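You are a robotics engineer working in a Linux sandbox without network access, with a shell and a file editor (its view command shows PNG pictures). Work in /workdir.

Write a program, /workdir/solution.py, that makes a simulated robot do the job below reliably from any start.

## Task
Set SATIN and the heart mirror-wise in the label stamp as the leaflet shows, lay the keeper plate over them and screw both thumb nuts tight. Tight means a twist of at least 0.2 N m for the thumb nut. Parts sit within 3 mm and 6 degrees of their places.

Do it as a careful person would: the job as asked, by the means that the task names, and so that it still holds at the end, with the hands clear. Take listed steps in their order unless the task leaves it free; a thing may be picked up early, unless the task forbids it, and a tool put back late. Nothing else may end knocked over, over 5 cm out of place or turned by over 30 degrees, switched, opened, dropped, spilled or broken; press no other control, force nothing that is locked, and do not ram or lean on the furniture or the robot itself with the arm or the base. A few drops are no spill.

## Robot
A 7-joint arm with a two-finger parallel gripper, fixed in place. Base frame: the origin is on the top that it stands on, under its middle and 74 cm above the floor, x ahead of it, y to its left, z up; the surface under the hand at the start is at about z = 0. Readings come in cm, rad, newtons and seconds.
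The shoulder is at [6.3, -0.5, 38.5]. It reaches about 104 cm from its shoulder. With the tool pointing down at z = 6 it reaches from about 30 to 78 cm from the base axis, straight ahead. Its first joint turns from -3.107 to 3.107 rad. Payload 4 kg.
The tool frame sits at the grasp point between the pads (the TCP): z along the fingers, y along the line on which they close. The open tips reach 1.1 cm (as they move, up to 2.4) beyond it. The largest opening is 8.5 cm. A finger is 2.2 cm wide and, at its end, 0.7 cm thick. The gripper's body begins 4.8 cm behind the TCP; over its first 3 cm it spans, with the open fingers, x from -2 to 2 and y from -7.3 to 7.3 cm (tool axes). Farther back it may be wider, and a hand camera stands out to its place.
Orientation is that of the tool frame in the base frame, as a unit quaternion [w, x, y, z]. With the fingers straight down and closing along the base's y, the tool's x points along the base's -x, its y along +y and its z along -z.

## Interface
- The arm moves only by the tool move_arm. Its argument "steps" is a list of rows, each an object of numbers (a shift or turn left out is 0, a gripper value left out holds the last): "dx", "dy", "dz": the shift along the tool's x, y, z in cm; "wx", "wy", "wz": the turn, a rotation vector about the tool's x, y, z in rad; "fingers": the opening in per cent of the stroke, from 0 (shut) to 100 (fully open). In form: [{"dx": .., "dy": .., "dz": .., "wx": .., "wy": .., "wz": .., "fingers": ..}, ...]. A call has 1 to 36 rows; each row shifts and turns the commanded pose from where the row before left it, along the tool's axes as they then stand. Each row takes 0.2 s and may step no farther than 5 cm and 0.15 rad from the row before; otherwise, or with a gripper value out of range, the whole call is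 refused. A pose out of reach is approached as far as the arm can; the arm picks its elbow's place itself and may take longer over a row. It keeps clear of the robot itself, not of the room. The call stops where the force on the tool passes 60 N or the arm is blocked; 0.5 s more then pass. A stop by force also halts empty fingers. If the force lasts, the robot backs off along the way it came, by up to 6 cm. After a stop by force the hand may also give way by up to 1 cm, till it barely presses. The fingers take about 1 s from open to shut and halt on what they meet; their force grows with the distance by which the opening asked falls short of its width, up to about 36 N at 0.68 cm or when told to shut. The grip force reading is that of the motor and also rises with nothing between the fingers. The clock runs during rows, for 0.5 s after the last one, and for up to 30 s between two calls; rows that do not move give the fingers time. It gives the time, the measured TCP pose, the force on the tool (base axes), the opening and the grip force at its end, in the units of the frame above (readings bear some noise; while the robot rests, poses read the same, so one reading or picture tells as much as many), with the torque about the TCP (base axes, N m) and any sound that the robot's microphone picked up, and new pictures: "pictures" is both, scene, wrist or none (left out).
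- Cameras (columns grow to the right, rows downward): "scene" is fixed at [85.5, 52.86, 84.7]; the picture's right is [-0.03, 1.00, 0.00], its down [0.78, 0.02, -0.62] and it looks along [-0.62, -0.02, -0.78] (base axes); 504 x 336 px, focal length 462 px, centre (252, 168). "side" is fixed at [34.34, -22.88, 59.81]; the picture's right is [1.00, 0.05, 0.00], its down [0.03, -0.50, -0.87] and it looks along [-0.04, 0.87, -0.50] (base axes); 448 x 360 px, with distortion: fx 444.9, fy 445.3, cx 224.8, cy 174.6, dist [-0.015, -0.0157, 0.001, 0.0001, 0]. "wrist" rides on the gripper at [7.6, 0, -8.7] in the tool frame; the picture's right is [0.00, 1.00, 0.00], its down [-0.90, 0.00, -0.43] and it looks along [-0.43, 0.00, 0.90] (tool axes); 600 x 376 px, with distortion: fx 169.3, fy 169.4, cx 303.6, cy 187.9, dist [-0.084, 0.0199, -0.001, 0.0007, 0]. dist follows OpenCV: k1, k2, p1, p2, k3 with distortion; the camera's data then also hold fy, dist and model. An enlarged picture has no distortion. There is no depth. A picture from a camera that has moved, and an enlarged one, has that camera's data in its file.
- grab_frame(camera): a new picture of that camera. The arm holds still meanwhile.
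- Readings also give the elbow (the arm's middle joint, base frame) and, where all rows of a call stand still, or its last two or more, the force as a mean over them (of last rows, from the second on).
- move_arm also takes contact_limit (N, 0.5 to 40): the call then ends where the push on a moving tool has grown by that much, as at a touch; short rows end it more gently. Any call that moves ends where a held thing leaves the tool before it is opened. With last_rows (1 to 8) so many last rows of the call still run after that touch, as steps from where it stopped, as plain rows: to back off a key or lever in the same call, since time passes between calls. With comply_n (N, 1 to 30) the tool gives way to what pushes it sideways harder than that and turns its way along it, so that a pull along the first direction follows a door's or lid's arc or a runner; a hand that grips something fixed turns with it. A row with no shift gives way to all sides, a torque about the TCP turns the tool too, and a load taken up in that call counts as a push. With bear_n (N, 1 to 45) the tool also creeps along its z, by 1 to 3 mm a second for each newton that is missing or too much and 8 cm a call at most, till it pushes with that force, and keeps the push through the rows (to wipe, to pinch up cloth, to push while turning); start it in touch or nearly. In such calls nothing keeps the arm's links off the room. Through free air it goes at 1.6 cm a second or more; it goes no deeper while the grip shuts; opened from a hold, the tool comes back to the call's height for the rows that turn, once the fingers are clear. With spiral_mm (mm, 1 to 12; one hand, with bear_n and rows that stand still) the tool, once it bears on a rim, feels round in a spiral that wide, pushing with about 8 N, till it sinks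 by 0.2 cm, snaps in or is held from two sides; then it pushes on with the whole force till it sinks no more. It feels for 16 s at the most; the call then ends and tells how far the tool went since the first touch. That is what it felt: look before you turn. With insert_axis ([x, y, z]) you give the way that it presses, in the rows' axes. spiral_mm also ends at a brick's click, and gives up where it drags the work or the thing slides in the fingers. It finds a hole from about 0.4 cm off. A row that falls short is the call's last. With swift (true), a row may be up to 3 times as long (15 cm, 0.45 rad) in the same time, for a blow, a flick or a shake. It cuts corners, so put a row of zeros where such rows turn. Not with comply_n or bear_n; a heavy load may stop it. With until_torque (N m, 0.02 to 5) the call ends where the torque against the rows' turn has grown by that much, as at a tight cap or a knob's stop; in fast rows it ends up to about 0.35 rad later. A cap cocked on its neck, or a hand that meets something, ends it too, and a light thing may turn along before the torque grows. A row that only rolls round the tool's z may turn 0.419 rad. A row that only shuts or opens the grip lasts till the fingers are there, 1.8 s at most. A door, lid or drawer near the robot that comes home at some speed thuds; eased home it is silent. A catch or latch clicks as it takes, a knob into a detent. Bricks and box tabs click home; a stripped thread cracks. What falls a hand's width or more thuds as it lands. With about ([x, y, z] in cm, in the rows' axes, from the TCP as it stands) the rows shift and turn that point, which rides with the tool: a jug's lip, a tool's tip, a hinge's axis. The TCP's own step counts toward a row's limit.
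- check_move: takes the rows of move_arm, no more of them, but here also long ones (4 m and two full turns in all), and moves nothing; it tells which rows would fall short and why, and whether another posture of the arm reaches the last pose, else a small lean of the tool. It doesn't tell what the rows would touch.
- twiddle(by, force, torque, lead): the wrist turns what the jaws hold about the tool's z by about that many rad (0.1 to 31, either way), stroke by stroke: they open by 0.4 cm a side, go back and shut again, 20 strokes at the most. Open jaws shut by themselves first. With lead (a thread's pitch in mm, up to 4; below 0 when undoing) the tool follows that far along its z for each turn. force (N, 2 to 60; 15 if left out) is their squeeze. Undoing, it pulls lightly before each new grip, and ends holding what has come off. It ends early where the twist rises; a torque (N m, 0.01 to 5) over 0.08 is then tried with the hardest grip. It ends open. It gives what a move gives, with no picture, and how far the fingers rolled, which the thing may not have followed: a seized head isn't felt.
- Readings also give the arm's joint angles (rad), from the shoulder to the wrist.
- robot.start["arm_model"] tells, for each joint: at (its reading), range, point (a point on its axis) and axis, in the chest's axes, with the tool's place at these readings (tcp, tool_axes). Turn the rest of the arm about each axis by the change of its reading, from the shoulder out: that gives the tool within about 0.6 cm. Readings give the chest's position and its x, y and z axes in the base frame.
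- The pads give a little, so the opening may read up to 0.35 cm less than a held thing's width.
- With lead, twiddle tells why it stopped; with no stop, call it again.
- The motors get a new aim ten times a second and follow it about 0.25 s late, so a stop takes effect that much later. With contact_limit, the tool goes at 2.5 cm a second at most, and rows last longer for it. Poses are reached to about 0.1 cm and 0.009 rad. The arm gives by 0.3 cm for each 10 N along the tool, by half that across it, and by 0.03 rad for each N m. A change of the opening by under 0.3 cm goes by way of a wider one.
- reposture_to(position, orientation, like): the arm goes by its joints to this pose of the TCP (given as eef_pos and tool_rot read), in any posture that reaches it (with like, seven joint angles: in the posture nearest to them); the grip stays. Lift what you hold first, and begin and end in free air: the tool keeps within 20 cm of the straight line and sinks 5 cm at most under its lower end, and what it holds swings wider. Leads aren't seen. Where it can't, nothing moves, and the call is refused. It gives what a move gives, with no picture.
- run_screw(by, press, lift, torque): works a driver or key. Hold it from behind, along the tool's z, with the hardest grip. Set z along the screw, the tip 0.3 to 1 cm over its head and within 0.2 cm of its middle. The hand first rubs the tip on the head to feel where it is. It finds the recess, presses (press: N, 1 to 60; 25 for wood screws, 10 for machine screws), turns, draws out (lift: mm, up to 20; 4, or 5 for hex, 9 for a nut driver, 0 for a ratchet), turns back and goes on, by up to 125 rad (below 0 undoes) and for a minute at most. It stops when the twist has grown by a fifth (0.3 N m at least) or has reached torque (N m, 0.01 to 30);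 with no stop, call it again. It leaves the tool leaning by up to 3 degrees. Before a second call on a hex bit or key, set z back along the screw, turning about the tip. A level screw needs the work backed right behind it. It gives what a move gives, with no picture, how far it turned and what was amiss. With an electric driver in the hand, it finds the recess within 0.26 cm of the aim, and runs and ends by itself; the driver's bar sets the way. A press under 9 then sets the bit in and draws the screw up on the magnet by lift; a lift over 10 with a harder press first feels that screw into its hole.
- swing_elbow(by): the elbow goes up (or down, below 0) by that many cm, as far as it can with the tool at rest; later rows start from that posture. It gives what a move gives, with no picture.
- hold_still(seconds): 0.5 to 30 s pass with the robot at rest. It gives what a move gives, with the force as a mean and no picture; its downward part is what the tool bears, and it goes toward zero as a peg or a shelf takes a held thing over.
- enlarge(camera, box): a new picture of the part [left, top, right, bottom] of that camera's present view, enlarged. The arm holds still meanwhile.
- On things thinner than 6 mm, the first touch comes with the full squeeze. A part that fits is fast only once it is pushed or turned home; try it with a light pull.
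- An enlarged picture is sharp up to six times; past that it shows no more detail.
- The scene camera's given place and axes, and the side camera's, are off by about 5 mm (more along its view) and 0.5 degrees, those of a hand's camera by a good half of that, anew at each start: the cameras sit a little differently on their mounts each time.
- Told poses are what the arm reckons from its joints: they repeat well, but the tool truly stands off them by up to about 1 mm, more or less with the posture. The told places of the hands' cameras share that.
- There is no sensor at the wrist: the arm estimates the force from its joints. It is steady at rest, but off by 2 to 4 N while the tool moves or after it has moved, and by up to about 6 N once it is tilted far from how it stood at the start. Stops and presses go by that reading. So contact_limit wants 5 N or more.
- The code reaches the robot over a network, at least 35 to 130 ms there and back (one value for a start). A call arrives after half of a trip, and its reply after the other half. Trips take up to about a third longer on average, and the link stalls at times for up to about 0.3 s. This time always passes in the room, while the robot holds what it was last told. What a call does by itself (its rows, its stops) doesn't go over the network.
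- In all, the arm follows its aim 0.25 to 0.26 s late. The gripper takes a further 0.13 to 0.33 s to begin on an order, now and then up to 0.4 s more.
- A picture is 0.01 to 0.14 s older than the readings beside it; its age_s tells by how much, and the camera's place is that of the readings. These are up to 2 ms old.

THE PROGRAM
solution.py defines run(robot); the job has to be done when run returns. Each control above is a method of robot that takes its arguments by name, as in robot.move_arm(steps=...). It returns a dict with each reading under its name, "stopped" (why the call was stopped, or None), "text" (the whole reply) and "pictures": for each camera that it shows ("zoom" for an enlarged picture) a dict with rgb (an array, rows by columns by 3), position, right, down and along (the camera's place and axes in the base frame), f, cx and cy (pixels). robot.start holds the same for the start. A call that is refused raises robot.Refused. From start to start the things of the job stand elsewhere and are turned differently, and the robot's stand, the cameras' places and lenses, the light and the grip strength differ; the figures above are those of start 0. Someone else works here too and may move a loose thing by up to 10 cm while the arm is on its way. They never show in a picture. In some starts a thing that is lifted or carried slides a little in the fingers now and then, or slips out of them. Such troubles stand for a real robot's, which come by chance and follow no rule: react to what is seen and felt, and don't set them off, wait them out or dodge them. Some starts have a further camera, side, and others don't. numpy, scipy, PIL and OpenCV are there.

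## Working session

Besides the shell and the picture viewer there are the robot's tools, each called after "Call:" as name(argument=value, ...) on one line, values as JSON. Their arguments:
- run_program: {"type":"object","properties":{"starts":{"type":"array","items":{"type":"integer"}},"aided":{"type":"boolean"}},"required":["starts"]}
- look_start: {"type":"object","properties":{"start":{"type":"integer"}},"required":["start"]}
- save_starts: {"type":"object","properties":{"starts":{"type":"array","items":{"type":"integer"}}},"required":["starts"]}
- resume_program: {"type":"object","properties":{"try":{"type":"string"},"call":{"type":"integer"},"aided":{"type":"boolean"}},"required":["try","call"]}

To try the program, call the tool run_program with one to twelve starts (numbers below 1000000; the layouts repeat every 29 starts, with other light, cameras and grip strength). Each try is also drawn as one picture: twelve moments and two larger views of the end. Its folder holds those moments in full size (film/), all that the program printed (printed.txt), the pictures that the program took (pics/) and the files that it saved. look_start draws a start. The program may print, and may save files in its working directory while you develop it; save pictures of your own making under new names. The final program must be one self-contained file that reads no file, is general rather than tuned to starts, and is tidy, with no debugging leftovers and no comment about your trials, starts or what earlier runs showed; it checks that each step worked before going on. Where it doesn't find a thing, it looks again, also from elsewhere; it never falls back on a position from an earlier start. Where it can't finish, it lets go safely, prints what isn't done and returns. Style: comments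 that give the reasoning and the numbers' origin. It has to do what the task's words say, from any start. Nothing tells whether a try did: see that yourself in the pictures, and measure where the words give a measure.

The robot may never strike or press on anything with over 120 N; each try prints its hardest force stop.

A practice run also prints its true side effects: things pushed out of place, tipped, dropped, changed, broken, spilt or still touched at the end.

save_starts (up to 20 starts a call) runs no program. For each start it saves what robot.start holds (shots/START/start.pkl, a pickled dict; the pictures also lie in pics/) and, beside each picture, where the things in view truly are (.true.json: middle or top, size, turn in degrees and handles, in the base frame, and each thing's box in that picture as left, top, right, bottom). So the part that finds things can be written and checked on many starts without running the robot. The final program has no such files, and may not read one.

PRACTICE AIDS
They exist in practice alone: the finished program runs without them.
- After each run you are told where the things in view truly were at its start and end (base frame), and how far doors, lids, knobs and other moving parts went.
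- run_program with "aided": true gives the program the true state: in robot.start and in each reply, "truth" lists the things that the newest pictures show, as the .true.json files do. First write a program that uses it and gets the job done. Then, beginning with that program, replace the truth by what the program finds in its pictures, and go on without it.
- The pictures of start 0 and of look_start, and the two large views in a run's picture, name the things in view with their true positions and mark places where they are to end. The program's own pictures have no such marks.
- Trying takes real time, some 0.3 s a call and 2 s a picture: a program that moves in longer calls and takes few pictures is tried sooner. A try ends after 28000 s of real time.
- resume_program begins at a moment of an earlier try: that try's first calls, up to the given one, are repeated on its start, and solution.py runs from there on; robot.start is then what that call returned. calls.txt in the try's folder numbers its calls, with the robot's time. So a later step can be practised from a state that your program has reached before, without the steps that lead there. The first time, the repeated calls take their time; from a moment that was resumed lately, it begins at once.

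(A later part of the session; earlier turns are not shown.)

```bash
cd /workdir; cat src/0_head.py src/a_geometry.py src/b_hand.py src/c_fit.py
```

```text
"""Sets SATIN and the heart in the label stamp, lays the keeper plate and tightens both thumb nuts.

The fixed camera only finds the kit's board. All else is seen with the wrist camera, by fitting
the edges of each part's known shape to enlarged pictures. The job is a loop: it does whatever the
state of the bench calls for next and checks the result. A part that was moved, missed or dropped
is marked as unsure, and is then searched for, stood up if need be and taken again.
"""
import copy
import functools
import itertools

import cv2
import numpy as np
from scipy.spatial.transform import Rotation

# ---------------------------------------------------------------- geometry
# A pose is a 4 x 4 matrix in the base frame; lengths are in cm, angles in rad.

X, Y, Z = np.eye(3)


def vec(*numbers):
    return np.array(numbers, float)


def unit(v):
    return v / max(np.linalg.norm(v), 1e-9)


def rot(rotation_vector):
    return cv2.Rodrigues(np.asarray(rotation_vector, float))[0]


def rotvec(R):
    return Rotation.from_matrix(R).as_rotvec()


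def pose(R=None, p=(0, 0, 0)):
    T = np.eye(4)
    if R is not None:
        T[:3, :3] = R
    T[:3, 3] = p
    return T


def shift(x=0.0, y=0.0, z=0.0):
    return pose(p=(x, y, z))


def turn(rotation_vector):
    return pose(rot(rotation_vector))


def flat(x, y, z, yaw):
    """The pose of something that stands level."""
    return pose(rot(Z * yaw), (x, y, z))


def inv(T):
    return pose(T[:3, :3].T, -T[:3, :3].T @ T[:3, 3])


def apply(T, points):
    return np.asarray(points, float) @ T[:3, :3].T + T[:3, 3]


def nudge(T, twist):
    """T shifted by twist[:3] and turned by twist[3:], both in its own axes."""
    return T @ pose(rot(twist[3:]), twist[:3])


def twist_between(A, B):
    """The twist for which nudge(A, twist) is B."""
    D = inv(A) @ B
    return np.r_[D[:3, 3], rotvec(D[:3, :3])]


def gap(A, B):
    return float(np.linalg.norm(A[:3, 3] - B[:3, 3]))


def angle(a, b):
    return float(np.arccos(np.clip(unit(a) @ unit(b), -1, 1)))


def swing(a, b):
    """The smallest rotation that takes direction a to direction b."""
    axis = np.cross(a, b)
    if np.linalg.norm(axis) < 1e-9:
        axis = np.cross(a, X if abs(unit(a)[0]) < 0.9 else Y)
    return rot(unit(axis) * angle(a, b))


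def wrap(a):
    return (a + np.pi) % (2 * np.pi) - np.pi


def yaw_of(T):
    return float(np.arctan2(T[1, 0], T[0, 0]))


def box(centre, half):
    """A solid box: its pose and its half sizes."""
    return pose(p=centre), vec(*half)


def moved_boxes(T, boxes):
    return [(T @ B, half) for B, half in boxes]


def grown(boxes, margin):
    return [(B, half + margin) for B, half in boxes]


def corners(solid):
    B, half = solid
    return apply(B, np.array(list(itertools.product((-1, 1), repeat=3))) * half)


def hidden_by(boxes, points, eye):
    """Which points have one of the boxes between them and the eye."""
    hidden = np.zeros(len(points), bool)
    for B, half in boxes:
        start = (points - B[:3, 3]) @ B[:3, :3]
        way = (eye - B[:3, 3]) @ B[:3, :3] - start
        way[np.abs(way) < 1e-9] = 1e-9
        a, b = (-half - start) / way, (half - start) / way
        enter, leave = np.minimum(a, b).max(1), np.maximum(a, b).min(1)
        hidden |= (leave > np.maximum(enter, 0)) & (enter < 1)
    return hidden


def distance_to(boxes, points):
    """Each point's distance from the nearest box, below 0 inside one."""
    if not boxes:
        return np.full(len(points), np.inf)
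    frames, halves = (np.array(column) for column in zip(*boxes))
    q = np.abs((points - frames[:, None, :3, 3]) @ frames[:, :3, :3]) - halves[:, None]
    return (np.linalg.norm(np.maximum(q, 0), axis=2) + np.minimum(q.max(2), 0)).min(0)


class Mishap(Exception):
    """A step went wrong in a way that a new look and a new try may mend."""


class Stuck(Exception):
    """The job can't be taken any further."""


# ---------------------------------------------------------------- the hand
# All in the tool frame. The sizes are the data sheet's, or were taken from pictures of the hand.

FULL_OPENING = 8.5
CAMERA_AXES = Rotation.from_matrix(np.c_[(0, 1, 0), (-0.9027, 0, -0.4303), (-0.4303, 0, 0.9027)]).as_matrix()
CAMERA_PLACE = vec(7.6, 0, -8.7)


def tip_reach(width):
    """How far the fingertips stand beyond the TCP: they swing on 5.7 cm links as they close."""
    return min(2.4, np.sqrt(5.7 ** 2 - (width / 2 - 0.51) ** 2) - 3.2)


@functools.lru_cache(maxsize=64)
def hand_spheres(width):
    """Balls that fill the hand and wrist at an opening, as rows of x, y, z and radius.
    Those of the pads are true to size; the larger ones include up to 0.5 cm to spare."""
    h, t = width / 2, tip_reach(width)
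    balls = [(0, 0, -10.5, 4.6), (0, 0, -15, 4.9), (0, 0, -20, 5.1), (0, 0, -25.5, 5.3), (0, 0, -31, 6),
             (8.1, 0, -9.9, 2.3), (-4.8, 0, -9.5, 2.8)]
    for side in (-1, 1):
        for x, back in itertools.product((-1, -0.33, 0.33, 1), (0.1, 0.7, 1.4, 2.1)):
            balls += [(x, side * (h + 0.1), t - back, 0.1), (x, side * (h + 0.6), t - back, 0.1)]
        for x in (-0.45, 0.45):
            balls += [(x, side * (h + 1), t - 1.3, 0.35), (x, side * (h + 1), t - 2.1, 0.35),
                      (x, side * (h + 1), t - 3.3, 0.9), (x, side * (h + 2.2), t - 5.2, 1.3),
                      (x, side * (0.45 * h + 4), t - 7.6, 1.7), (x, side * 2.2, -6.9, 2)]
        balls.append((6, side * 2.7, -15, 2.8))
    return np.array(balls)


def swept_balls(poses, width, load=None):
    """The middles and radii of the hand's balls, and of a load's points, at all of these poses."""
    balls = hand_spheres(round(width, 1))
    if load is not None:
        balls = np.vstack([balls, np.c_[load, np.zeros(len(load))]])
    return np.vstack([apply(T, balls[:, :3]) for T in poses]), np.tile(balls[:, 3], len(poses))


def hand_screens(width):
    """Boxes round what the wrist camera sees of the hand."""
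    h, t = width / 2, tip_reach(width)
    boxes = [box((0, 0, -8.3), (2.1, 7.3, 4))]
    for side in (-1, 1):
        boxes += [box((0, side * (h + 0.45), t - 1.9), (1.22, 0.55, 2.05)),
                  box((0, side * (h + 1), t - 2), (0.9, 0.5, 1.2)),
                  box((0, side * (h + 1.7), t - 4.9), (1.7, 1.8, 2.2))]
    return boxes


# ---------------------------------------------------------------- edge fitting
# Steel and brass go from white to nearly black with the angle of view, so parts
# are placed by their edges, whichever side of an edge is the brighter one.

class Shape:
    """A part's edges as points with tangents, and the solids that may hide them."""

    def __init__(self, spacing):
        self.spacing = spacing
        self.points, self.tangents, self.facing = np.zeros((0, 3)), np.zeros((0, 3)), np.zeros(0)
        self.boxes, self.posts = [], []

    def _add(self, points, tangents, facing=0):
        self.points = np.vstack([self.points, points])
        self.tangents = np.vstack([self.tangents, tangents])
        self.facing = np.r_[self.facing, np.zeros(len(points)) + facing]

    def line(self, a, b, spacing=None):
        a, b = vec(*a), vec(*b)
        n = max(2, round(np.linalg.norm(b - a) / (spacing or self.spacing)))
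        share = (np.arange(n)[:, None] + 1) / (n + 1)
        self._add(a + share * (b - a), np.tile(unit(b - a), (n, 1)))

    def rectangle(self, hx, hy, z, spacing=None):
        ring = [(hx, hy, z), (-hx, hy, z), (-hx, -hy, z), (hx, -hy, z)]
        for i in range(4):
            self.line(ring[i - 1], ring[i], spacing)

    def circle(self, x, radius, z, n, facing=0):
        """facing is 1 for the rim of a hole in a top face and -1 for one in an underside."""
        a = (np.arange(n) + 0.5) * 2 * np.pi / n
        c, s, zero = np.cos(a), np.sin(a), np.zeros(n)
        self._add(np.c_[x + radius * c, radius * s, z + zero], np.c_[-s, c, zero], facing)

    def cuboid(self, hx, hy, z0, z1, spacing=None, solid=True):
        self.rectangle(hx, hy, z0, spacing)
        self.rectangle(hx, hy, z1, spacing)
        for sx, sy in itertools.product((-1, 1), repeat=2):
            self.line((sx * hx, sy * hy, z0), (sx * hx, sy * hy, z1), spacing)
        if solid:
            self.boxes.append(box((0, 0, (z0 + z1) / 2), (hx, hy, (z1 - z0) / 2)))

    def joined(self, other, T):
        """This shape together with the edges of another one that sits at pose T in it."""
        both = copy.copy(self)
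        both._add(apply(T, other.points), other.tangents @ T[:3, :3].T, other.facing)
        return both

    def edges(self, eye):
        """The points, their tangents and which of them show, for an eye in the part's frame."""
        points, tangents = [self.points], [self.tangents]
        solids = [(B, half - 0.004) for B, half in self.boxes]
        for x, radius, z0, z1 in self.posts:
            toward = eye[:2] - (x, 0)
            facing = np.arctan2(toward[1], toward[0])
            # A round post's outline is where the line of sight grazes it.
            graze = np.arccos(min(1.0, radius / max(np.linalg.norm(toward), 1e-6)))
            for a in (facing - graze, facing + graze):
                z = np.linspace(z0, z1, 10)[1:-1]
                points.append(np.c_[x + radius * np.cos(a) + 0 * z, radius * np.sin(a) + 0 * z, z])
                tangents.append(np.tile(Z, (len(z), 1)))
            for k in range(3):  # three crossed slabs stand in for its round body
                solids.append((flat(x, 0, (z0 + z1) / 2, facing + (k + 0.5) * np.pi / 3),
                               vec(0.85 * radius, 0.49 * radius, (z1 - z0) / 2 - 0.004)))
        points, tangents = np.vstack(points), np.vstack(tangents)
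        shown = ~hidden_by(solids, points, eye)
        # A hole shows only where its face is seen from 0.3 rad above it or more.
        shown[:len(self.facing)] &= self.facing * unit(eye - self.points.mean(0))[2] >= 0.3 * np.abs(self.facing)
        return points, tangents, shown


class View:
    """A picture with its camera's pose and the boxes that stand in its way."""

    def __init__(self, picture, camera, screens=()):
        self.rgb = np.ascontiguousarray(picture["rgb"])
        self.f, self.cx, self.cy = picture["f"], picture["cx"] - 0.5, picture["cy"] - 0.5
        self.dist = picture.get("dist")
        self.camera, self.screens = camera, list(screens)
        self.height, self.width = self.rgb.shape[:2]
        # The square root lifts the edges of dark faces to those of bright ones.
        self.tone = cv2.GaussianBlur(16 * np.sqrt(self.rgb.astype(np.float32)), (0, 0), 0.8)

    @property
    def eye(self):
        return self.camera[:3, 3]

    @property
    def middle(self):
        """The point in the picture's middle, at the height of the board."""
        return self.on_plane((self.width / 2, self.height / 2), BOARD_TOP)[0]

    def project(self, points):
        """Pixels of points, and whether they lie in the picture."""
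        local = apply(inv(self.camera), points)
        xy = local[..., :2] / np.maximum(local[..., 2:], 1e-3)
        ahead = local[..., 2] > 1
        if self.dist is not None:
            xy, ahead = distort(xy, self.dist), ahead & ((xy ** 2).sum(-1) < 5)
        u = xy * self.f + (self.cx, self.cy)
        inside = (u > 2).all(-1) & (u[..., 0] < self.width - 3) & (u[..., 1] < self.height - 3)
        return u, inside & ahead

    def rays(self, pixels):
        xy = (np.asarray(pixels, float).reshape(-1, 2) - (self.cx, self.cy)) / self.f
        if self.dist is not None:
            xy = cv2.undistortPoints(xy[:, None], np.eye(3), np.asarray(self.dist, float))[:, 0]
        d = np.c_[xy, np.ones(len(xy))] @ self.camera[:3, :3].T
        return d / np.linalg.norm(d, axis=1)[:, None]

    def on_plane(self, pixels, z):
        d = self.rays(pixels)
        return self.eye + d * ((z - self.eye[2]) / np.minimum(d[:, 2], -1e-3))[:, None]

    def sees(self, points):
        return self.project(points)[1] & ~hidden_by(self.screens, points, self.eye)

    def covered(self, boxes):
        """A mask of the pixels that the boxes take up."""
        mask = np.zeros((self.height, self.width), np.uint8)
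        for solid in boxes:
            if (apply(inv(self.camera), corners(solid))[:, 2] > 1).all():
                pixels = np.clip(self.project(corners(solid))[0], -9999, 9999)
                cv2.fillConvexPoly(mask, cv2.convexHull(np.round(pixels).astype(np.int32)), 1)
        return mask > 0

    def scale(self, point):
        """Pixels per cm at that point."""
        return self.f / max(apply(inv(self.camera), point)[2], 1.0)

    def plan(self, T, xs, ys):
        """The picture laid on the x-y plane of pose T, and where that plane is in sight."""
        gx, gy = np.meshgrid(xs, ys)
        points = apply(T, np.stack([gx, gy, 0 * gx], -1))
        seen = self.sees(points.reshape(-1, 3)).reshape(gx.shape)
        return sample(self.rgb, self.project(points)[0]).astype(np.float32), seen


def distort(xy, dist):
    k1, k2, p1, p2, k3 = dist
    x, y = xy[..., 0], xy[..., 1]
    r2 = np.minimum(x * x + y * y, 25)
    radial = 1 + r2 * (k1 + r2 * (k2 + r2 * k3))
    return np.stack([x * radial + 2 * p1 * x * y + p2 * (r2 + 2 * x * x),
                     y * radial + 2 * p2 * x * y + p1 * (r2 + 2 * y * y)], -1)


def sample(image, pixels):
    """The image's values at a two-dimensional array of pixel positions."""
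    return cv2.remap(image, np.clip(pixels, -9, 9999).astype(np.float32), None,
                     cv2.INTER_LINEAR, borderMode=cv2.BORDER_REPLICATE)


def outline(shape, T, view, screens=()):
    """The shape's edges that show in a view: their indices, points, pixels and normals."""
    points, tangents, shown = shape.edges(apply(inv(T), view.eye))
    points, tangents = apply(T, points), tangents @ T[:3, :3].T
    u, inside = view.project(points)
    along = view.project(points + 0.01 * tangents)[0] - u
    length = np.linalg.norm(along, axis=1)
    # An edge seen nearly end on has no clear direction in the picture.
    shown &= inside & (length > 0.0025 * view.scale(T[:3, 3]))
    index = np.flatnonzero(shown)
    index = index[~hidden_by(view.screens + list(screens), points[index], view.eye)]
    normals = np.c_[-along[index, 1], along[index, 0]] / length[index, None]
    return index, points[index], u[index], normals


def edge_profiles(view, u, normals, reach):
    """The strength of edges across each normal, from -reach to reach pixels."""
    steps = np.arange(-reach - 1, reach + 2)[None, :, None]
    line = u[:, None] + steps * normals[:, None]
    side = np.c_[-normals[:, 1], normals[:, 0]][:, None]
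    tone = sum(sample(view.tone, line + k * side) for k in (-1.5, 0, 1.5)) / 3
    return np.linalg.norm(tone[:, 2:] - tone[:, :-2], axis=2) / 2


def nearest_edges(view, u, normals, reach):
    """For each point the offset in pixels of the likeliest edge, and a weight from 0 to 1."""
    g = edge_profiles(view, u, normals, reach + 1)
    before, here, after = g[:, :-2], g[:, 1:-1], g[:, 2:]
    offsets = np.arange(-reach, reach + 1)
    # Grain alone gives peaks of up to about 2.5; a plain edge gives 10 and more.
    strength = np.where((here >= before) & (here > after) & (here > 2.5), here, 0)
    best = np.argmax(np.sqrt(strength) * np.exp(-(offsets / reach) ** 2), axis=1)
    a, b, c = (part[np.arange(len(u)), best] for part in (before, here, after))
    fraction = np.clip(0.5 * (a - c) / np.minimum(a - 2 * b + c, -1e-6), -0.5, 0.5)
    return offsets[best] + fraction, np.minimum(strength[np.arange(len(u)), best] / 12, 1)


def edge_terms(shape, T, view, reach_cm, screens=()):
    """One view's part in a least-squares step: the offsets to close, their weights, and how
    they change with a twist of the part."""
    _, points, u, normals = outline(shape, T, view, screens)
    if len(u) < 6:
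        return np.zeros(0), np.zeros(0), np.zeros((0, 6))
    reach = int(np.clip(round(reach_cm * view.scale(T[:3, 3])), 2, 30))
    offset, weight = nearest_edges(view, u, normals, reach)
    weight = weight / (1 + (offset / max(0.35 * reach, 0.7)) ** 2) ** 2
    c = apply(inv(view.camera), points)
    m = view.f / c[:, 2:] * np.c_[normals, -(normals * c[:, :2]).sum(1) / c[:, 2]]
    m = m @ view.camera[:3, :3].T @ T[:3, :3]
    # Neighbouring points err together, so each counts as good to 1.5 pixels only.
    return offset, weight / 1.5 ** 2, np.c_[m, np.cross(apply(inv(T), points), m)]


def fit(shape, T, views, spread, reaches=(0.2, 0.1, 0.06, 0.04, 0.03), screens=(), prior=None, slack=1e-4):
    """The pose near T at which the shape's edges lie on the pictures'. spread tells how far it
    may be from prior (else from T), as a twist; reaches how far each round looks, and slack how
    far the views may disagree with each other, both in cm."""
    prior = T if prior is None else prior
    slides = np.zeros((len(views), 3))
    stiffness = np.diag(1 / np.square(np.r_[spread, [slack] * slides.size]))
    for reach in reaches:
        A, b = stiffness.copy(), stiffness @ np.r_[twist_between(T, prior), -slides.ravel()]
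        for i, view in enumerate(views):
            offset, weight, J = edge_terms(shape, T @ shift(*slides[i]), view, reach, screens)
            J = np.hstack([J] + [J[:, :3] * (k == i) for k in range(len(views))])
            A += J.T @ (J * weight[:, None])
            b += J.T @ (offset * weight)
        step = np.linalg.solve(A, b)
        T, slides = nudge(T, step[:6]), slides + step[6:].reshape(-1, 3)
    return T


def support(shape, T, views, screens=()):
    """The share of the shape's visible edges that the pictures bear out, from 0 to 1."""
    marks = []
    for view in views:
        _, _, u, normals = outline(shape, T, view, screens)
        if len(u) >= 6:
            offset, weight = nearest_edges(view, u, normals, 3)
            marks.append(np.minimum(2 * weight, 1) * np.exp(-(offset / 1.6) ** 2))
    marks = np.concatenate(marks) if marks else []
    return float(np.sum(marks) / max(len(marks), 25))


def snap(shape, T, view, reach_cm, turns=(np.zeros(3),), screens=()):
    """A first, rough fit: T turned by the best of turns and slid across the line of sight."""
    scale = view.scale(T[:3, 3])
    stride = max(1.0, reach_cm * scale / 14)
    grid = np.arange(-reach_cm * scale, reach_cm * scale + 0.1, stride)
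    slides = np.stack(np.meshgrid(grid, grid), -1).reshape(-1, 2)
    tone = cv2.GaussianBlur(view.tone, (0, 0), 0.6 * stride)
    gx, gy = (cv2.Sobel(tone, cv2.CV_32F, *order) * stride / 8 for order in ((1, 0), (0, 1)))
    tensor = np.dstack([(gx * gx).sum(2), (gx * gy).sum(2), (gy * gy).sum(2)])
    best, best_mark = T, -1.0
    for rotation in turns:
        turned = T @ turn(rotation)
        _, _, u, n = outline(shape, turned, view, screens)
        if len(u) < 6:
            continue
        t = sample(tensor, slides[:, None] + u[None])
        across = t[..., 0] * n[:, 0] ** 2 + 2 * t[..., 1] * n[:, 0] * n[:, 1] + t[..., 2] * n[:, 1] ** 2
        total = t[..., 0] + t[..., 2]
        # Count an edge by how well it lines up, and a strong one little more than a weak one.
        marks = ((across / (total + 1e-3)) ** 3 * np.sqrt(total / (total + 150))).mean(1)
        if marks.max() > best_mark:
            best_mark = marks.max()
            slide = view.camera[:3, :2] @ slides[marks.argmax()] / scale
            best = pose(p=slide) @ turned
    return best
```

```bash
cd /workdir; cat src/d_parts.py src/g_bench.py
```

```text
# ---------------------------------------------------------------- the kit
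# The sizes were measured on enlarged pictures of the kit, taken from several sides.

BOARD_TOP = 1.2                      # the board's top over the table
BOARD_HALF = (36.0, 29.0)            # x runs along the leaflet, y toward it
LEAFLET_FOOT = 8.7                   # board y of the leaflet's lower edge
LEAFLET_RISE = (19.3, 26.5)          # how far back and up it runs from there
LEAFLET_HALF = 21.0

# Holder: origin in the middle of the slot's floor, x along it, the print on the -y side.
BASE_HALF, BASE_THICK, FEET = (9.02, 3.5), 1.2, 0.4
SLOT_HALF, RAIL_HALF, RAIL_TOP = (4.92, 1.26), (5.4, 1.75), 0.81
STUD_X, STUD_RADIUS, STUD_TOP = 6.735, 0.4, 3.8

# Block: origin in the middle of its foot, y toward the top of the glyph.
BLOCK_WIDTH, BLOCK_DEPTH, HEAD_HALF = 1.6, 2.4, (0.748, 0.803)
SHOULDER, FACE, GLYPH_TOP = 2.0, 2.79, 3.04

# Keeper plate: origin in the middle of its top.
KEEPER_HALF, KEEPER_THICK, WINDOW_HALF = (8.64, 2.3), 0.5, (4.95, 0.875)
REST_HEIGHT = 1.2                    # the two wooden rests that it lies on at first

# Thumb nut: origin in the middle of its underside, a narrower collar in which the bore is chamfered.
NUT_RADIUS, NUT_HEIGHT, BORE_RADIUS = 1.3, 1.6, 0.42
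COLLAR_RADIUS, COLLAR_HEIGHT, CHAMFER_RADIUS = 0.82, 0.5, 0.5
FLAT = np.pi / 4                     # its rim grips like eight flats: 2.4 cm across them, 2.6 across the corners

# The leaflet's order, from the holder's right end to its left.
WORD = ("S", "A", "T", "I", "N", "heart")
SAME_UPSIDE_DOWN = ("S", "I", "N")


def frame_boxes(outer, inner, z0, z1):
    """The four bars of a rectangular frame."""
    z, h = (z0 + z1) / 2, (z1 - z0) / 2
    bars = []
    for side in (-1, 1):
        bars.append(box((0, side * (outer[1] + inner[1]) / 2, z), (outer[0], (outer[1] - inner[1]) / 2, h)))
        bars.append(box((side * (outer[0] + inner[0]) / 2, 0, z), ((outer[0] - inner[0]) / 2, outer[1], h)))
    return bars


def holder_shape():
    shape = Shape(0.35)
    shape.cuboid(*BASE_HALF, -BASE_THICK, 0, spacing=0.5)
    shape.cuboid(*RAIL_HALF, 0, RAIL_TOP, solid=False)
    shape.cuboid(*SLOT_HALF, 0, RAIL_TOP, solid=False)
    shape.boxes += frame_boxes(RAIL_HALF, SLOT_HALF, 0, RAIL_TOP)
    for x in (-STUD_X, STUD_X):
        shape.posts.append((x, STUD_RADIUS, 0, STUD_TOP - 0.06))
        shape.circle(x, 0.345, STUD_TOP, 16)
    return shape


def block_shape():
    shape = Shape(0.15)
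    shape.cuboid(BLOCK_WIDTH / 2, BLOCK_DEPTH / 2, 0, SHOULDER)
    shape.cuboid(*HEAD_HALF, SHOULDER, FACE)
    return shape


def keeper_shape():
    shape = Shape(0.35)
    shape.cuboid(*KEEPER_HALF, -KEEPER_THICK, 0, solid=False)
    shape.cuboid(*WINDOW_HALF, -KEEPER_THICK, 0, solid=False)
    shape.boxes += frame_boxes(KEEPER_HALF, WINDOW_HALF, -KEEPER_THICK, 0)
    for x in (-STUD_X, STUD_X):
        shape.circle(x, 0.453, 0, 16)
    return shape


def nut_shape():
    # The dark bore is its one sharp edge; the knurled rim is ragged and often faint.
    shape = Shape(0.2)
    shape.circle(0, BORE_RADIUS, NUT_HEIGHT, 48, facing=1)
    shape.circle(0, NUT_RADIUS - 0.1, NUT_HEIGHT, 32)
    shape.circle(0, NUT_RADIUS - 0.05, COLLAR_HEIGHT, 24)
    shape.circle(0, COLLAR_RADIUS, 0, 24)
    shape.circle(0, CHAMFER_RADIUS, 0, 48, facing=-1)
    shape.posts.append((0, NUT_RADIUS - 0.02, COLLAR_HEIGHT, NUT_HEIGHT - 0.1))
    shape.posts.append((0, COLLAR_RADIUS, 0, COLLAR_HEIGHT))
    return shape


def ring(radius):
    shape = Shape(1)
    shape.circle(0, radius, 0, 90)
    return shape


class Kind:
    """What all parts of one sort share: edges to fit, solids to keep clear of, a middle."""

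    def __init__(self, name, shape, solids, rest):
        self.name, self.shape, self.solids = name, shape, solids
        self.rest = rest  # the origin's height over what the part stands on
        self.hull = np.vstack([corners(solid) for solid in solids])
        self.middle = (self.hull.min(0) + self.hull.max(0)) / 2
        self.size = np.linalg.norm(self.hull - self.middle, axis=1).max()
        self.frame = min(self.size + 1, 8)  # the radius of a close picture of it


HOLDER = Kind("type holder", holder_shape(), [
    box((0, 0, -(BASE_THICK + FEET) / 2), (*BASE_HALF, (BASE_THICK + FEET) / 2)),
    box((0, 0, RAIL_TOP / 2), (*RAIL_HALF, RAIL_TOP / 2)),
    box((-STUD_X, 0, STUD_TOP / 2), (STUD_RADIUS, STUD_RADIUS, STUD_TOP / 2)),
    box((STUD_X, 0, STUD_TOP / 2), (STUD_RADIUS, STUD_RADIUS, STUD_TOP / 2))], BASE_THICK + FEET)
BLOCK = Kind("block", block_shape(), [
    box((0, 0, SHOULDER / 2), (BLOCK_WIDTH / 2, BLOCK_DEPTH / 2, SHOULDER / 2)),
    box((0, 0, (SHOULDER + GLYPH_TOP) / 2), (*HEAD_HALF, (GLYPH_TOP - SHOULDER) / 2))], 0.0)
KEEPER = Kind("keeper plate", keeper_shape(), [
    box((0, 0, -KEEPER_THICK / 2), (*KEEPER_HALF, KEEPER_THICK / 2))], KEEPER_THICK)
NUT = Kind("thumb nut", nut_shape(), [
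    (flat(0, 0, NUT_HEIGHT / 2, k * FLAT), vec(NUT_RADIUS, 0.54, NUT_HEIGHT / 2))
    for k in range(4)], 0.0)


class Part:
    """One thing on the bench, as last seen."""

    def __init__(self, kind, T, glyph=None):
        self.kind, self.pose = kind, T
        self.shape, self.boxes = kind.shape, kind.solids  # the holder's grow as it fills
        self.glyph = glyph     # a block's letter, once it is read
        self.sure = True       # False from when it may have moved until it is seen again
        self.missed_at = None  # the pose at which the last look before a grip didn't show it
        self.seat = None       # its pose in the holder, once it is built in
        self.spun = 0.0        # how far a nut has been spun on its stud (rad),
        self.down = False      # whether that has brought it down on the keeper plate,
        self.tight = False     # and whether it has then stood firm against slow strokes too

    def __str__(self):
        return f"{self.glyph} block" if self.glyph else self.kind.name

    @property
    def middle(self):
        return apply(self.pose, self.kind.middle)

    @property
    def upright(self):
        return self.pose[2, 2] > np.cos(0.2)

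    @property
    def solids(self):
        return moved_boxes(self.pose, self.boxes)


GLYPH_STEP = 0.025
GLYPH_XS = np.arange(-0.6, 0.601, GLYPH_STEP)
GLYPH_YS = np.arange(-0.675, 0.676, GLYPH_STEP)


def glyph_masks():
    """The glyphs as they stand on the blocks, that is mirrored, in strokes 0.235 cm wide."""
    hook = [(-.33, .37), (-.2, .47), (0, .515), (.2, .47), (.33, .37), (.365, .25), (.3, .12), (.17, .03)]
    strokes = {
        "S": [hook + [(-x, -y) for x, y in reversed(hook)]],
        "A": [[(-.425, -.51), (0, .51), (.425, -.51)], [(-.29, -.2), (.29, -.2)]],
        "T": [[(-.425, .52), (.425, .52)], [(0, .52), (0, -.51)]],
        "I": [[(0, .51), (0, -.51)]],
        "N": [[(-.39, .51), (-.39, -.51), (.39, .51), (.39, -.51)]],
    }
    t = np.linspace(0, 2 * np.pi, 60)
    heart = np.c_[0.55 * np.sin(t) ** 3,
                  0.095 + 0.04 * (13 * np.cos(t) - 5 * np.cos(2 * t) - 2 * np.cos(3 * t) - np.cos(4 * t))]
    fine = 8  # drawn larger and shrunk, for soft rims

    def pixels(points):
        cells = (np.array(points) - (GLYPH_XS[0], GLYPH_YS[0])) / GLYPH_STEP + 0.5
        return np.round(cells * fine).astype(np.int32)

    masks = {}
    for name in WORD:
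        canvas = np.zeros((len(GLYPH_YS) * fine, len(GLYPH_XS) * fine), np.uint8)
        if name == "heart":
            cv2.fillPoly(canvas, [pixels(heart)], 255)
        else:
            cv2.polylines(canvas, [pixels(s) for s in strokes[name]], False, 255,
                          round(0.235 / GLYPH_STEP * fine))
        masks[name] = cv2.resize(canvas, (len(GLYPH_XS), len(GLYPH_YS)),
                                 interpolation=cv2.INTER_AREA).astype(np.float32) / 255
    return masks


GLYPHS = glyph_masks()
HALF_TURN = turn(Z * np.pi)
NUT_FLIP = shift(z=NUT_HEIGHT) @ turn(Y * np.pi)


def leaflet_boxes(board):
    """The leaflet as a thick slab behind its printed face."""
    back, up = LEAFLET_RISE
    slope = np.arctan2(up, back)
    face = pose(rot(X * slope), (0, LEAFLET_FOOT + back / 2, up / 2))
    return [(board @ face @ shift(z=-3), vec(LEAFLET_HALF, np.hypot(back, up) / 2, 3))]


def on_board(board, point, margin=0.0):
    """Whether a point lies over the board, by at least that margin."""
    local = apply(inv(board), point)
    return np.all(np.abs(local[..., :2]) < vec(*BOARD_HALF) - margin, axis=-1)


# ---------------------------------------------------------------- the bench, and getting about on it

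WIDE_BERTH = 4.0   # from the leaflet and the wall: at speed the arm cuts corners by over 1 cm


class Bench:
    """What is known of the things on the table, and the arm's ways among them."""

    def __init__(self, arm):
        self.arm = arm
        self.board = None
        self.parts = []
        self.rests = []        # the keeper plate's rests, as boxes
        self.clutter = []      # things beside the board, as boxes
        self.held = None       # the part in the hand
        self.in_hand = None    # its pose in the tool frame
        self.held_width = 0.0  # the opening at which the fingers took it

    def of(self, kind):
        return [part for part in self.parts if part.kind is kind]

    @property
    def holder(self):
        return self.of(HOLDER)[0]

    def place_holder(self, T):
        """Notes the holder's pose, and with it that of all that is built into it."""
        self.holder.pose = T
        for part in self.parts:
            if part.seat is not None:
                part.pose = T @ part.seat

    def seat(self, part, seat):
        """Notes that a part is built into the holder at a pose, or, with None, that it isn't."""
        part.seat, holder = seat, self.holder
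        inside = [solid for other in self.parts if other.seat is not None
                  for solid in moved_boxes(other.seat, other.boxes)]
        holder.shape = copy.copy(HOLDER.shape)
        holder.shape.boxes, holder.boxes = HOLDER.shape.boxes + inside, HOLDER.solids + inside
        # The keeper hides most of the holder, but sits on the studs to 0.05 cm and has crisp edges.
        for keeper in self.of(KEEPER):
            if keeper.seat is not None:
                holder.shape = holder.shape.joined(KEEPER.shape, keeper.seat)
        self.place_holder(holder.pose)

    def doubt(self, point, radius):
        """Marks the loose parts near a point as having to be looked at anew."""
        for part in self.parts:
            if part.seat is None and part is not self.held and distance_to(part.solids, point[None])[0] < radius:
                part.sure = False

    def backdrop(self):
        """The leaflet, and the wall behind the board, whose window sill may stand out by some 6 cm."""
        if self.board is None:
            return []
        return leaflet_boxes(self.board) + [(self.board @ shift(y=BOARD_HALF[1] + 10), vec(200, 16, 200))]

    def furniture(self):
        # The table, and the robot's stand with its foot plate and column.
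        boxes = [box((0, 0, -5), (300, 300, 5)), box((2.5, 4, 8.5), (10.5, 17, 1.5)),
                 box((0, 0, 4), (8, 8, 4)), box((2, 4, 30), (9, 14, 22))]
        if self.board is not None:
            boxes.append((self.board @ shift(z=-BOARD_TOP / 2), vec(*BOARD_HALF, BOARD_TOP / 2)))
        return boxes + self.backdrop() + self.rests + self.clutter

    def solids(self, without=()):
        """The boxes of the parts that stand on the bench."""
        return [solid for part in self.parts if part.seat is None and part is not self.held and part not in without
                for solid in part.solids]

    def known(self):
        """The boxes of all things whose place is beyond doubt."""
        return self.solids(without=[part for part in self.parts if not part.sure]) + self.rests

    def floors(self, point):
        """The heights of whatever a small part near the point may stand on."""
        floors = [BOARD_TOP] * bool(on_board(self.board, point, -3)) + [0.0] * (not on_board(self.board, point, 3))
        for solid in self.known():
            top = corners(solid)[:, 2].max()
            if distance_to([solid], vec(*point[:2], top)[None])[0] < 1.5 and min(solid[1][:2]) > 0.7:
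                floors += [top] * all(abs(top - floor) > 0.15 for floor in floors)
        return floors

    def room(self, poses, width, boxes, load=None):
        """The least distance between the hand, with a load (points in its frame), and the boxes."""
        points, radii = swept_balls(poses, width, load)
        room = distance_to(boxes, points) - radii
        if self.board is not None:
            # Things lie about beside the board, up to 4 cm high; only the fingers go down there.
            beside = (radii > 1.5) & ~on_board(self.board, points, -3)
            room[beside] = np.minimum(room, points[:, 2] - radii - 3.5)[beside]
        return float(room.min())

    def berth(self, poses):
        """The least distance between the open hand, with what it holds, and the backdrop."""
        points, radii = swept_balls(poses, FULL_OPENING, self.load())
        return float((distance_to(self.backdrop(), points) - radii).min())

    def load(self):
        return None if self.held is None else apply(self.in_hand, self.held.kind.hull)

    def route(self, goal):
        """Poses that lead up, round the robot and down to a goal, clear of everything; or None.
        Going round rather than straight keeps the arm unfolded and its last joint unwound."""
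        arm = self.arm
        start, end = arm.polar(arm.aim), arm.polar(goal)
        start[5] = arm.roll
        boxes, load = self.furniture() + self.solids(), self.load()
        width = arm.width if self.held else FULL_OPENING
        # At either end the hand may stand closer to things than it should pass them.
        needed = min(1.0, self.room([arm.aim, goal], width, boxes, load) - 0.15)
        wide = min(WIDE_BERTH, self.berth([arm.aim, goal]) - 0.3)
        for berth, height, inner in itertools.product((wide, -np.inf), (0, 13, 18, 25, 33), (False, True)):
            stops = [start, np.r_[start[:2], max(start[2], height), start[3:]],
                     np.r_[end[:2], max(end[2], height), end[3:]], end]
            if inner:
                stops[2:2] = [vec(stop[0], 42, max(height, 16), 0, 0, stop[5]) for stop in (start, end)]
            path = []
            for a, b in zip(stops, stops[1:]):
                way = np.abs(b - a)
                length = np.linalg.norm(way[:3] * (max(a[1], b[1]), 1, 1))
                turning = np.hypot(abs(b[0] + b[5] - a[0] - a[5]), np.linalg.norm(way[3:5]))
                n = int(np.ceil(max(length / ROW_SHIFT, turning / ROW_TURN) * 1.05))
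                path += [arm.cartesian(*(a + (b - a) * (i + 1) / n)) for i in range(n)]
            passed = [goal] + path + [nudge(a, twist_between(a, b) / 2) for a, b in zip([arm.aim] + path, path)]
            if (all(arm.reaches(T) for T in path[1:]) and self.berth(passed) > berth
                    and self.room(passed, width, boxes, load) > needed):
                return path
        return None

    def travel(self, goal, opening=None):
        """Follows the route to a pose, and tells whether the hand got there."""
        arm = self.arm
        path = self.route(goal)
        hindrance = "there is no clear way" if path is None else arm.follow(path, opening, free=True)
        self.check_hold()
        if hindrance:
            arm.failed.append(goal)
            raise Mishap(f"the hand can't get to where it has to go ({hindrance})")
        return gap(arm.tool, goal) < 0.6 and angle(arm.tool[:3, 0], goal[:3, 0]) < 0.06

    def unwind(self):
        """Brings the arm back to its ordinary posture, with the elbow up and the wrist upright.
        The hand swings out as it does, so this is done higher up than the leaflet, and along the
        board's front rather than toward the wall."""
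        arm = self.arm
        if abs(arm.joints[6]) > 2.8:  # near its end (3.05), the last joint leaves no slack for rising
            arm.follow([shift(z=8) @ arm.aim @ turn(Z * 0.4 * np.sign(arm.joints[6]))], free=True)
        ends = apply(self.board, [(side * BOARD_HALF[0], -15, 0) for side in (-1, 1)])
        bearing = arm.polar(pose(p=ends[arm.radius(ends).argmax()]))[0]
        self.travel(arm.cartesian(bearing, 42, 40, 0, 0, np.clip(arm.roll - arm.joints[6], -3, 3)))
        if arm.tool[2, 3] < 35:
            return
        # Turned over while bent, the wrist would take the hand 37 cm off its line, and the robot
        # allows 20. Straightened first, and bent again afterward, it strays by 10 cm at most.
        straight = [*arm.joints[:5], 0.25 * np.sign(arm.joints[5]), arm.joints[6]]
        for joints in (straight, (bearing, 0.3, 0, 1.55, 0, 0.25, 0), (bearing, 0.3, 0, 1.55, 0, 1.3, 0)):
            arm.set_joints(joints)
            self.check_hold()

    def go(self, goal, opening=None):
        """Takes the hand to a pose in free air."""
        arm = self.arm
        for attempt in range(4):
            if (arm.flipped or attempt == 2) and self.board is not None:
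                self.unwind()
            if self.travel(goal, opening) and (attempt > 0 or not arm.flipped):
                return
        arm.failed.append(goal)
        raise Mishap("the arm falls short of where it is sent")

    def hold(self, part, in_hand):
        self.held, self.in_hand, self.held_width = part, in_hand, self.arm.width

    def check_hold(self):
        """Keeps the held part's pose up to date, and raises Mishap if the fingers have closed further."""
        arm, part = self.arm, self.held
        if part is None:
            return
        part.pose = arm.tool @ self.in_hand
        if part.kind is HOLDER:
            self.place_holder(part.pose)
        if arm.width > self.held_width - 0.45:
            return
        arm.grip(0)
        self.held_width = arm.width
        if arm.width > 0.3:
            raise Mishap(f"the fingers have caught the slipping {part} by a narrower part of it")
        self.held = None
        part.pose = flat(*part.middle[:2], BOARD_TOP + part.kind.rest, yaw_of(part.pose))
        self.doubt(part.middle, 4)
        raise Mishap(f"the {part} slipped out of the fingers")

    def viewpoint(self, point, distance, side):
        """An easy tool pose that puts the camera at a distance from the point, on a given side of
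        it (a direction) or, where the arm can't do that, on a side nearer to the arm's best range."""
        arm = self.arm
        boxes, load = self.furniture() + self.solids(), self.load()
        easier = arm.outward(point) * np.sign(48 - arm.radius(point))
        for give in (0, 0.25, 0.5, 0.9, 1.5):
            eye = point + distance * unit(unit(side) + give * easier)
            bearing = arm.polar(pose(p=eye))[0]
            options = []
            for lean, roll in itertools.product(np.arange(-0.6, 1.3, 0.15), np.arange(-2.8, 2.9, 0.2)):
                R = arm.cartesian(bearing, 0, 0, 0, -lean, roll)[:3, :3]
                x, y, z = R.T @ unit(point - eye)
                # The fingers hide what lies over 0.55 rad behind the tool's axis (toward its -x).
                back, aside = np.arctan2(-x, z), np.arcsin(y)
                if -0.15 < back < (0.25 if self.held else 0.5) and abs(aside) < 0.45:
                    T = pose(R, eye - R @ arm.mount[:3, 3])
                    # From the side, the point is best seen with the camera on that side of the hand.
                    askew = np.hypot(*side[:2]) * angle(R[:, 0], side * (1, 1, 0))
                    options.append((arm.strain(T) + 0.12 * abs(roll - arm.roll) + aside ** 2 + askew, T))
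            for _, T in sorted(options, key=lambda option: option[0]):
                if arm.reaches(T) and self.berth([T]) > WIDE_BERTH and self.room([T], FULL_OPENING, boxes, load) > 1.5:
                    return T
        return None

    def go_to_look(self, point, distance, side):
        """Takes the camera to a viewpoint, and tells whether there was one."""
        T = self.viewpoint(point, distance, side)
        if T is None or self.route(T) is None:
            return False
        self.go(T)
        return True

    def look(self, point, radius, distance, side):
        """Goes and takes a picture of all within a radius of the point; None if it can't."""
        return self.picture(point, radius) if self.go_to_look(point, distance, side) else None

    def picture(self, point=None, radius=None):
        """A picture of the bench, of which the held part hides some."""
        view = self.arm.picture(point, radius)
        if self.held is not None:
            view.screens += moved_boxes(view.tool @ self.in_hand, self.held.boxes)
        return view
```

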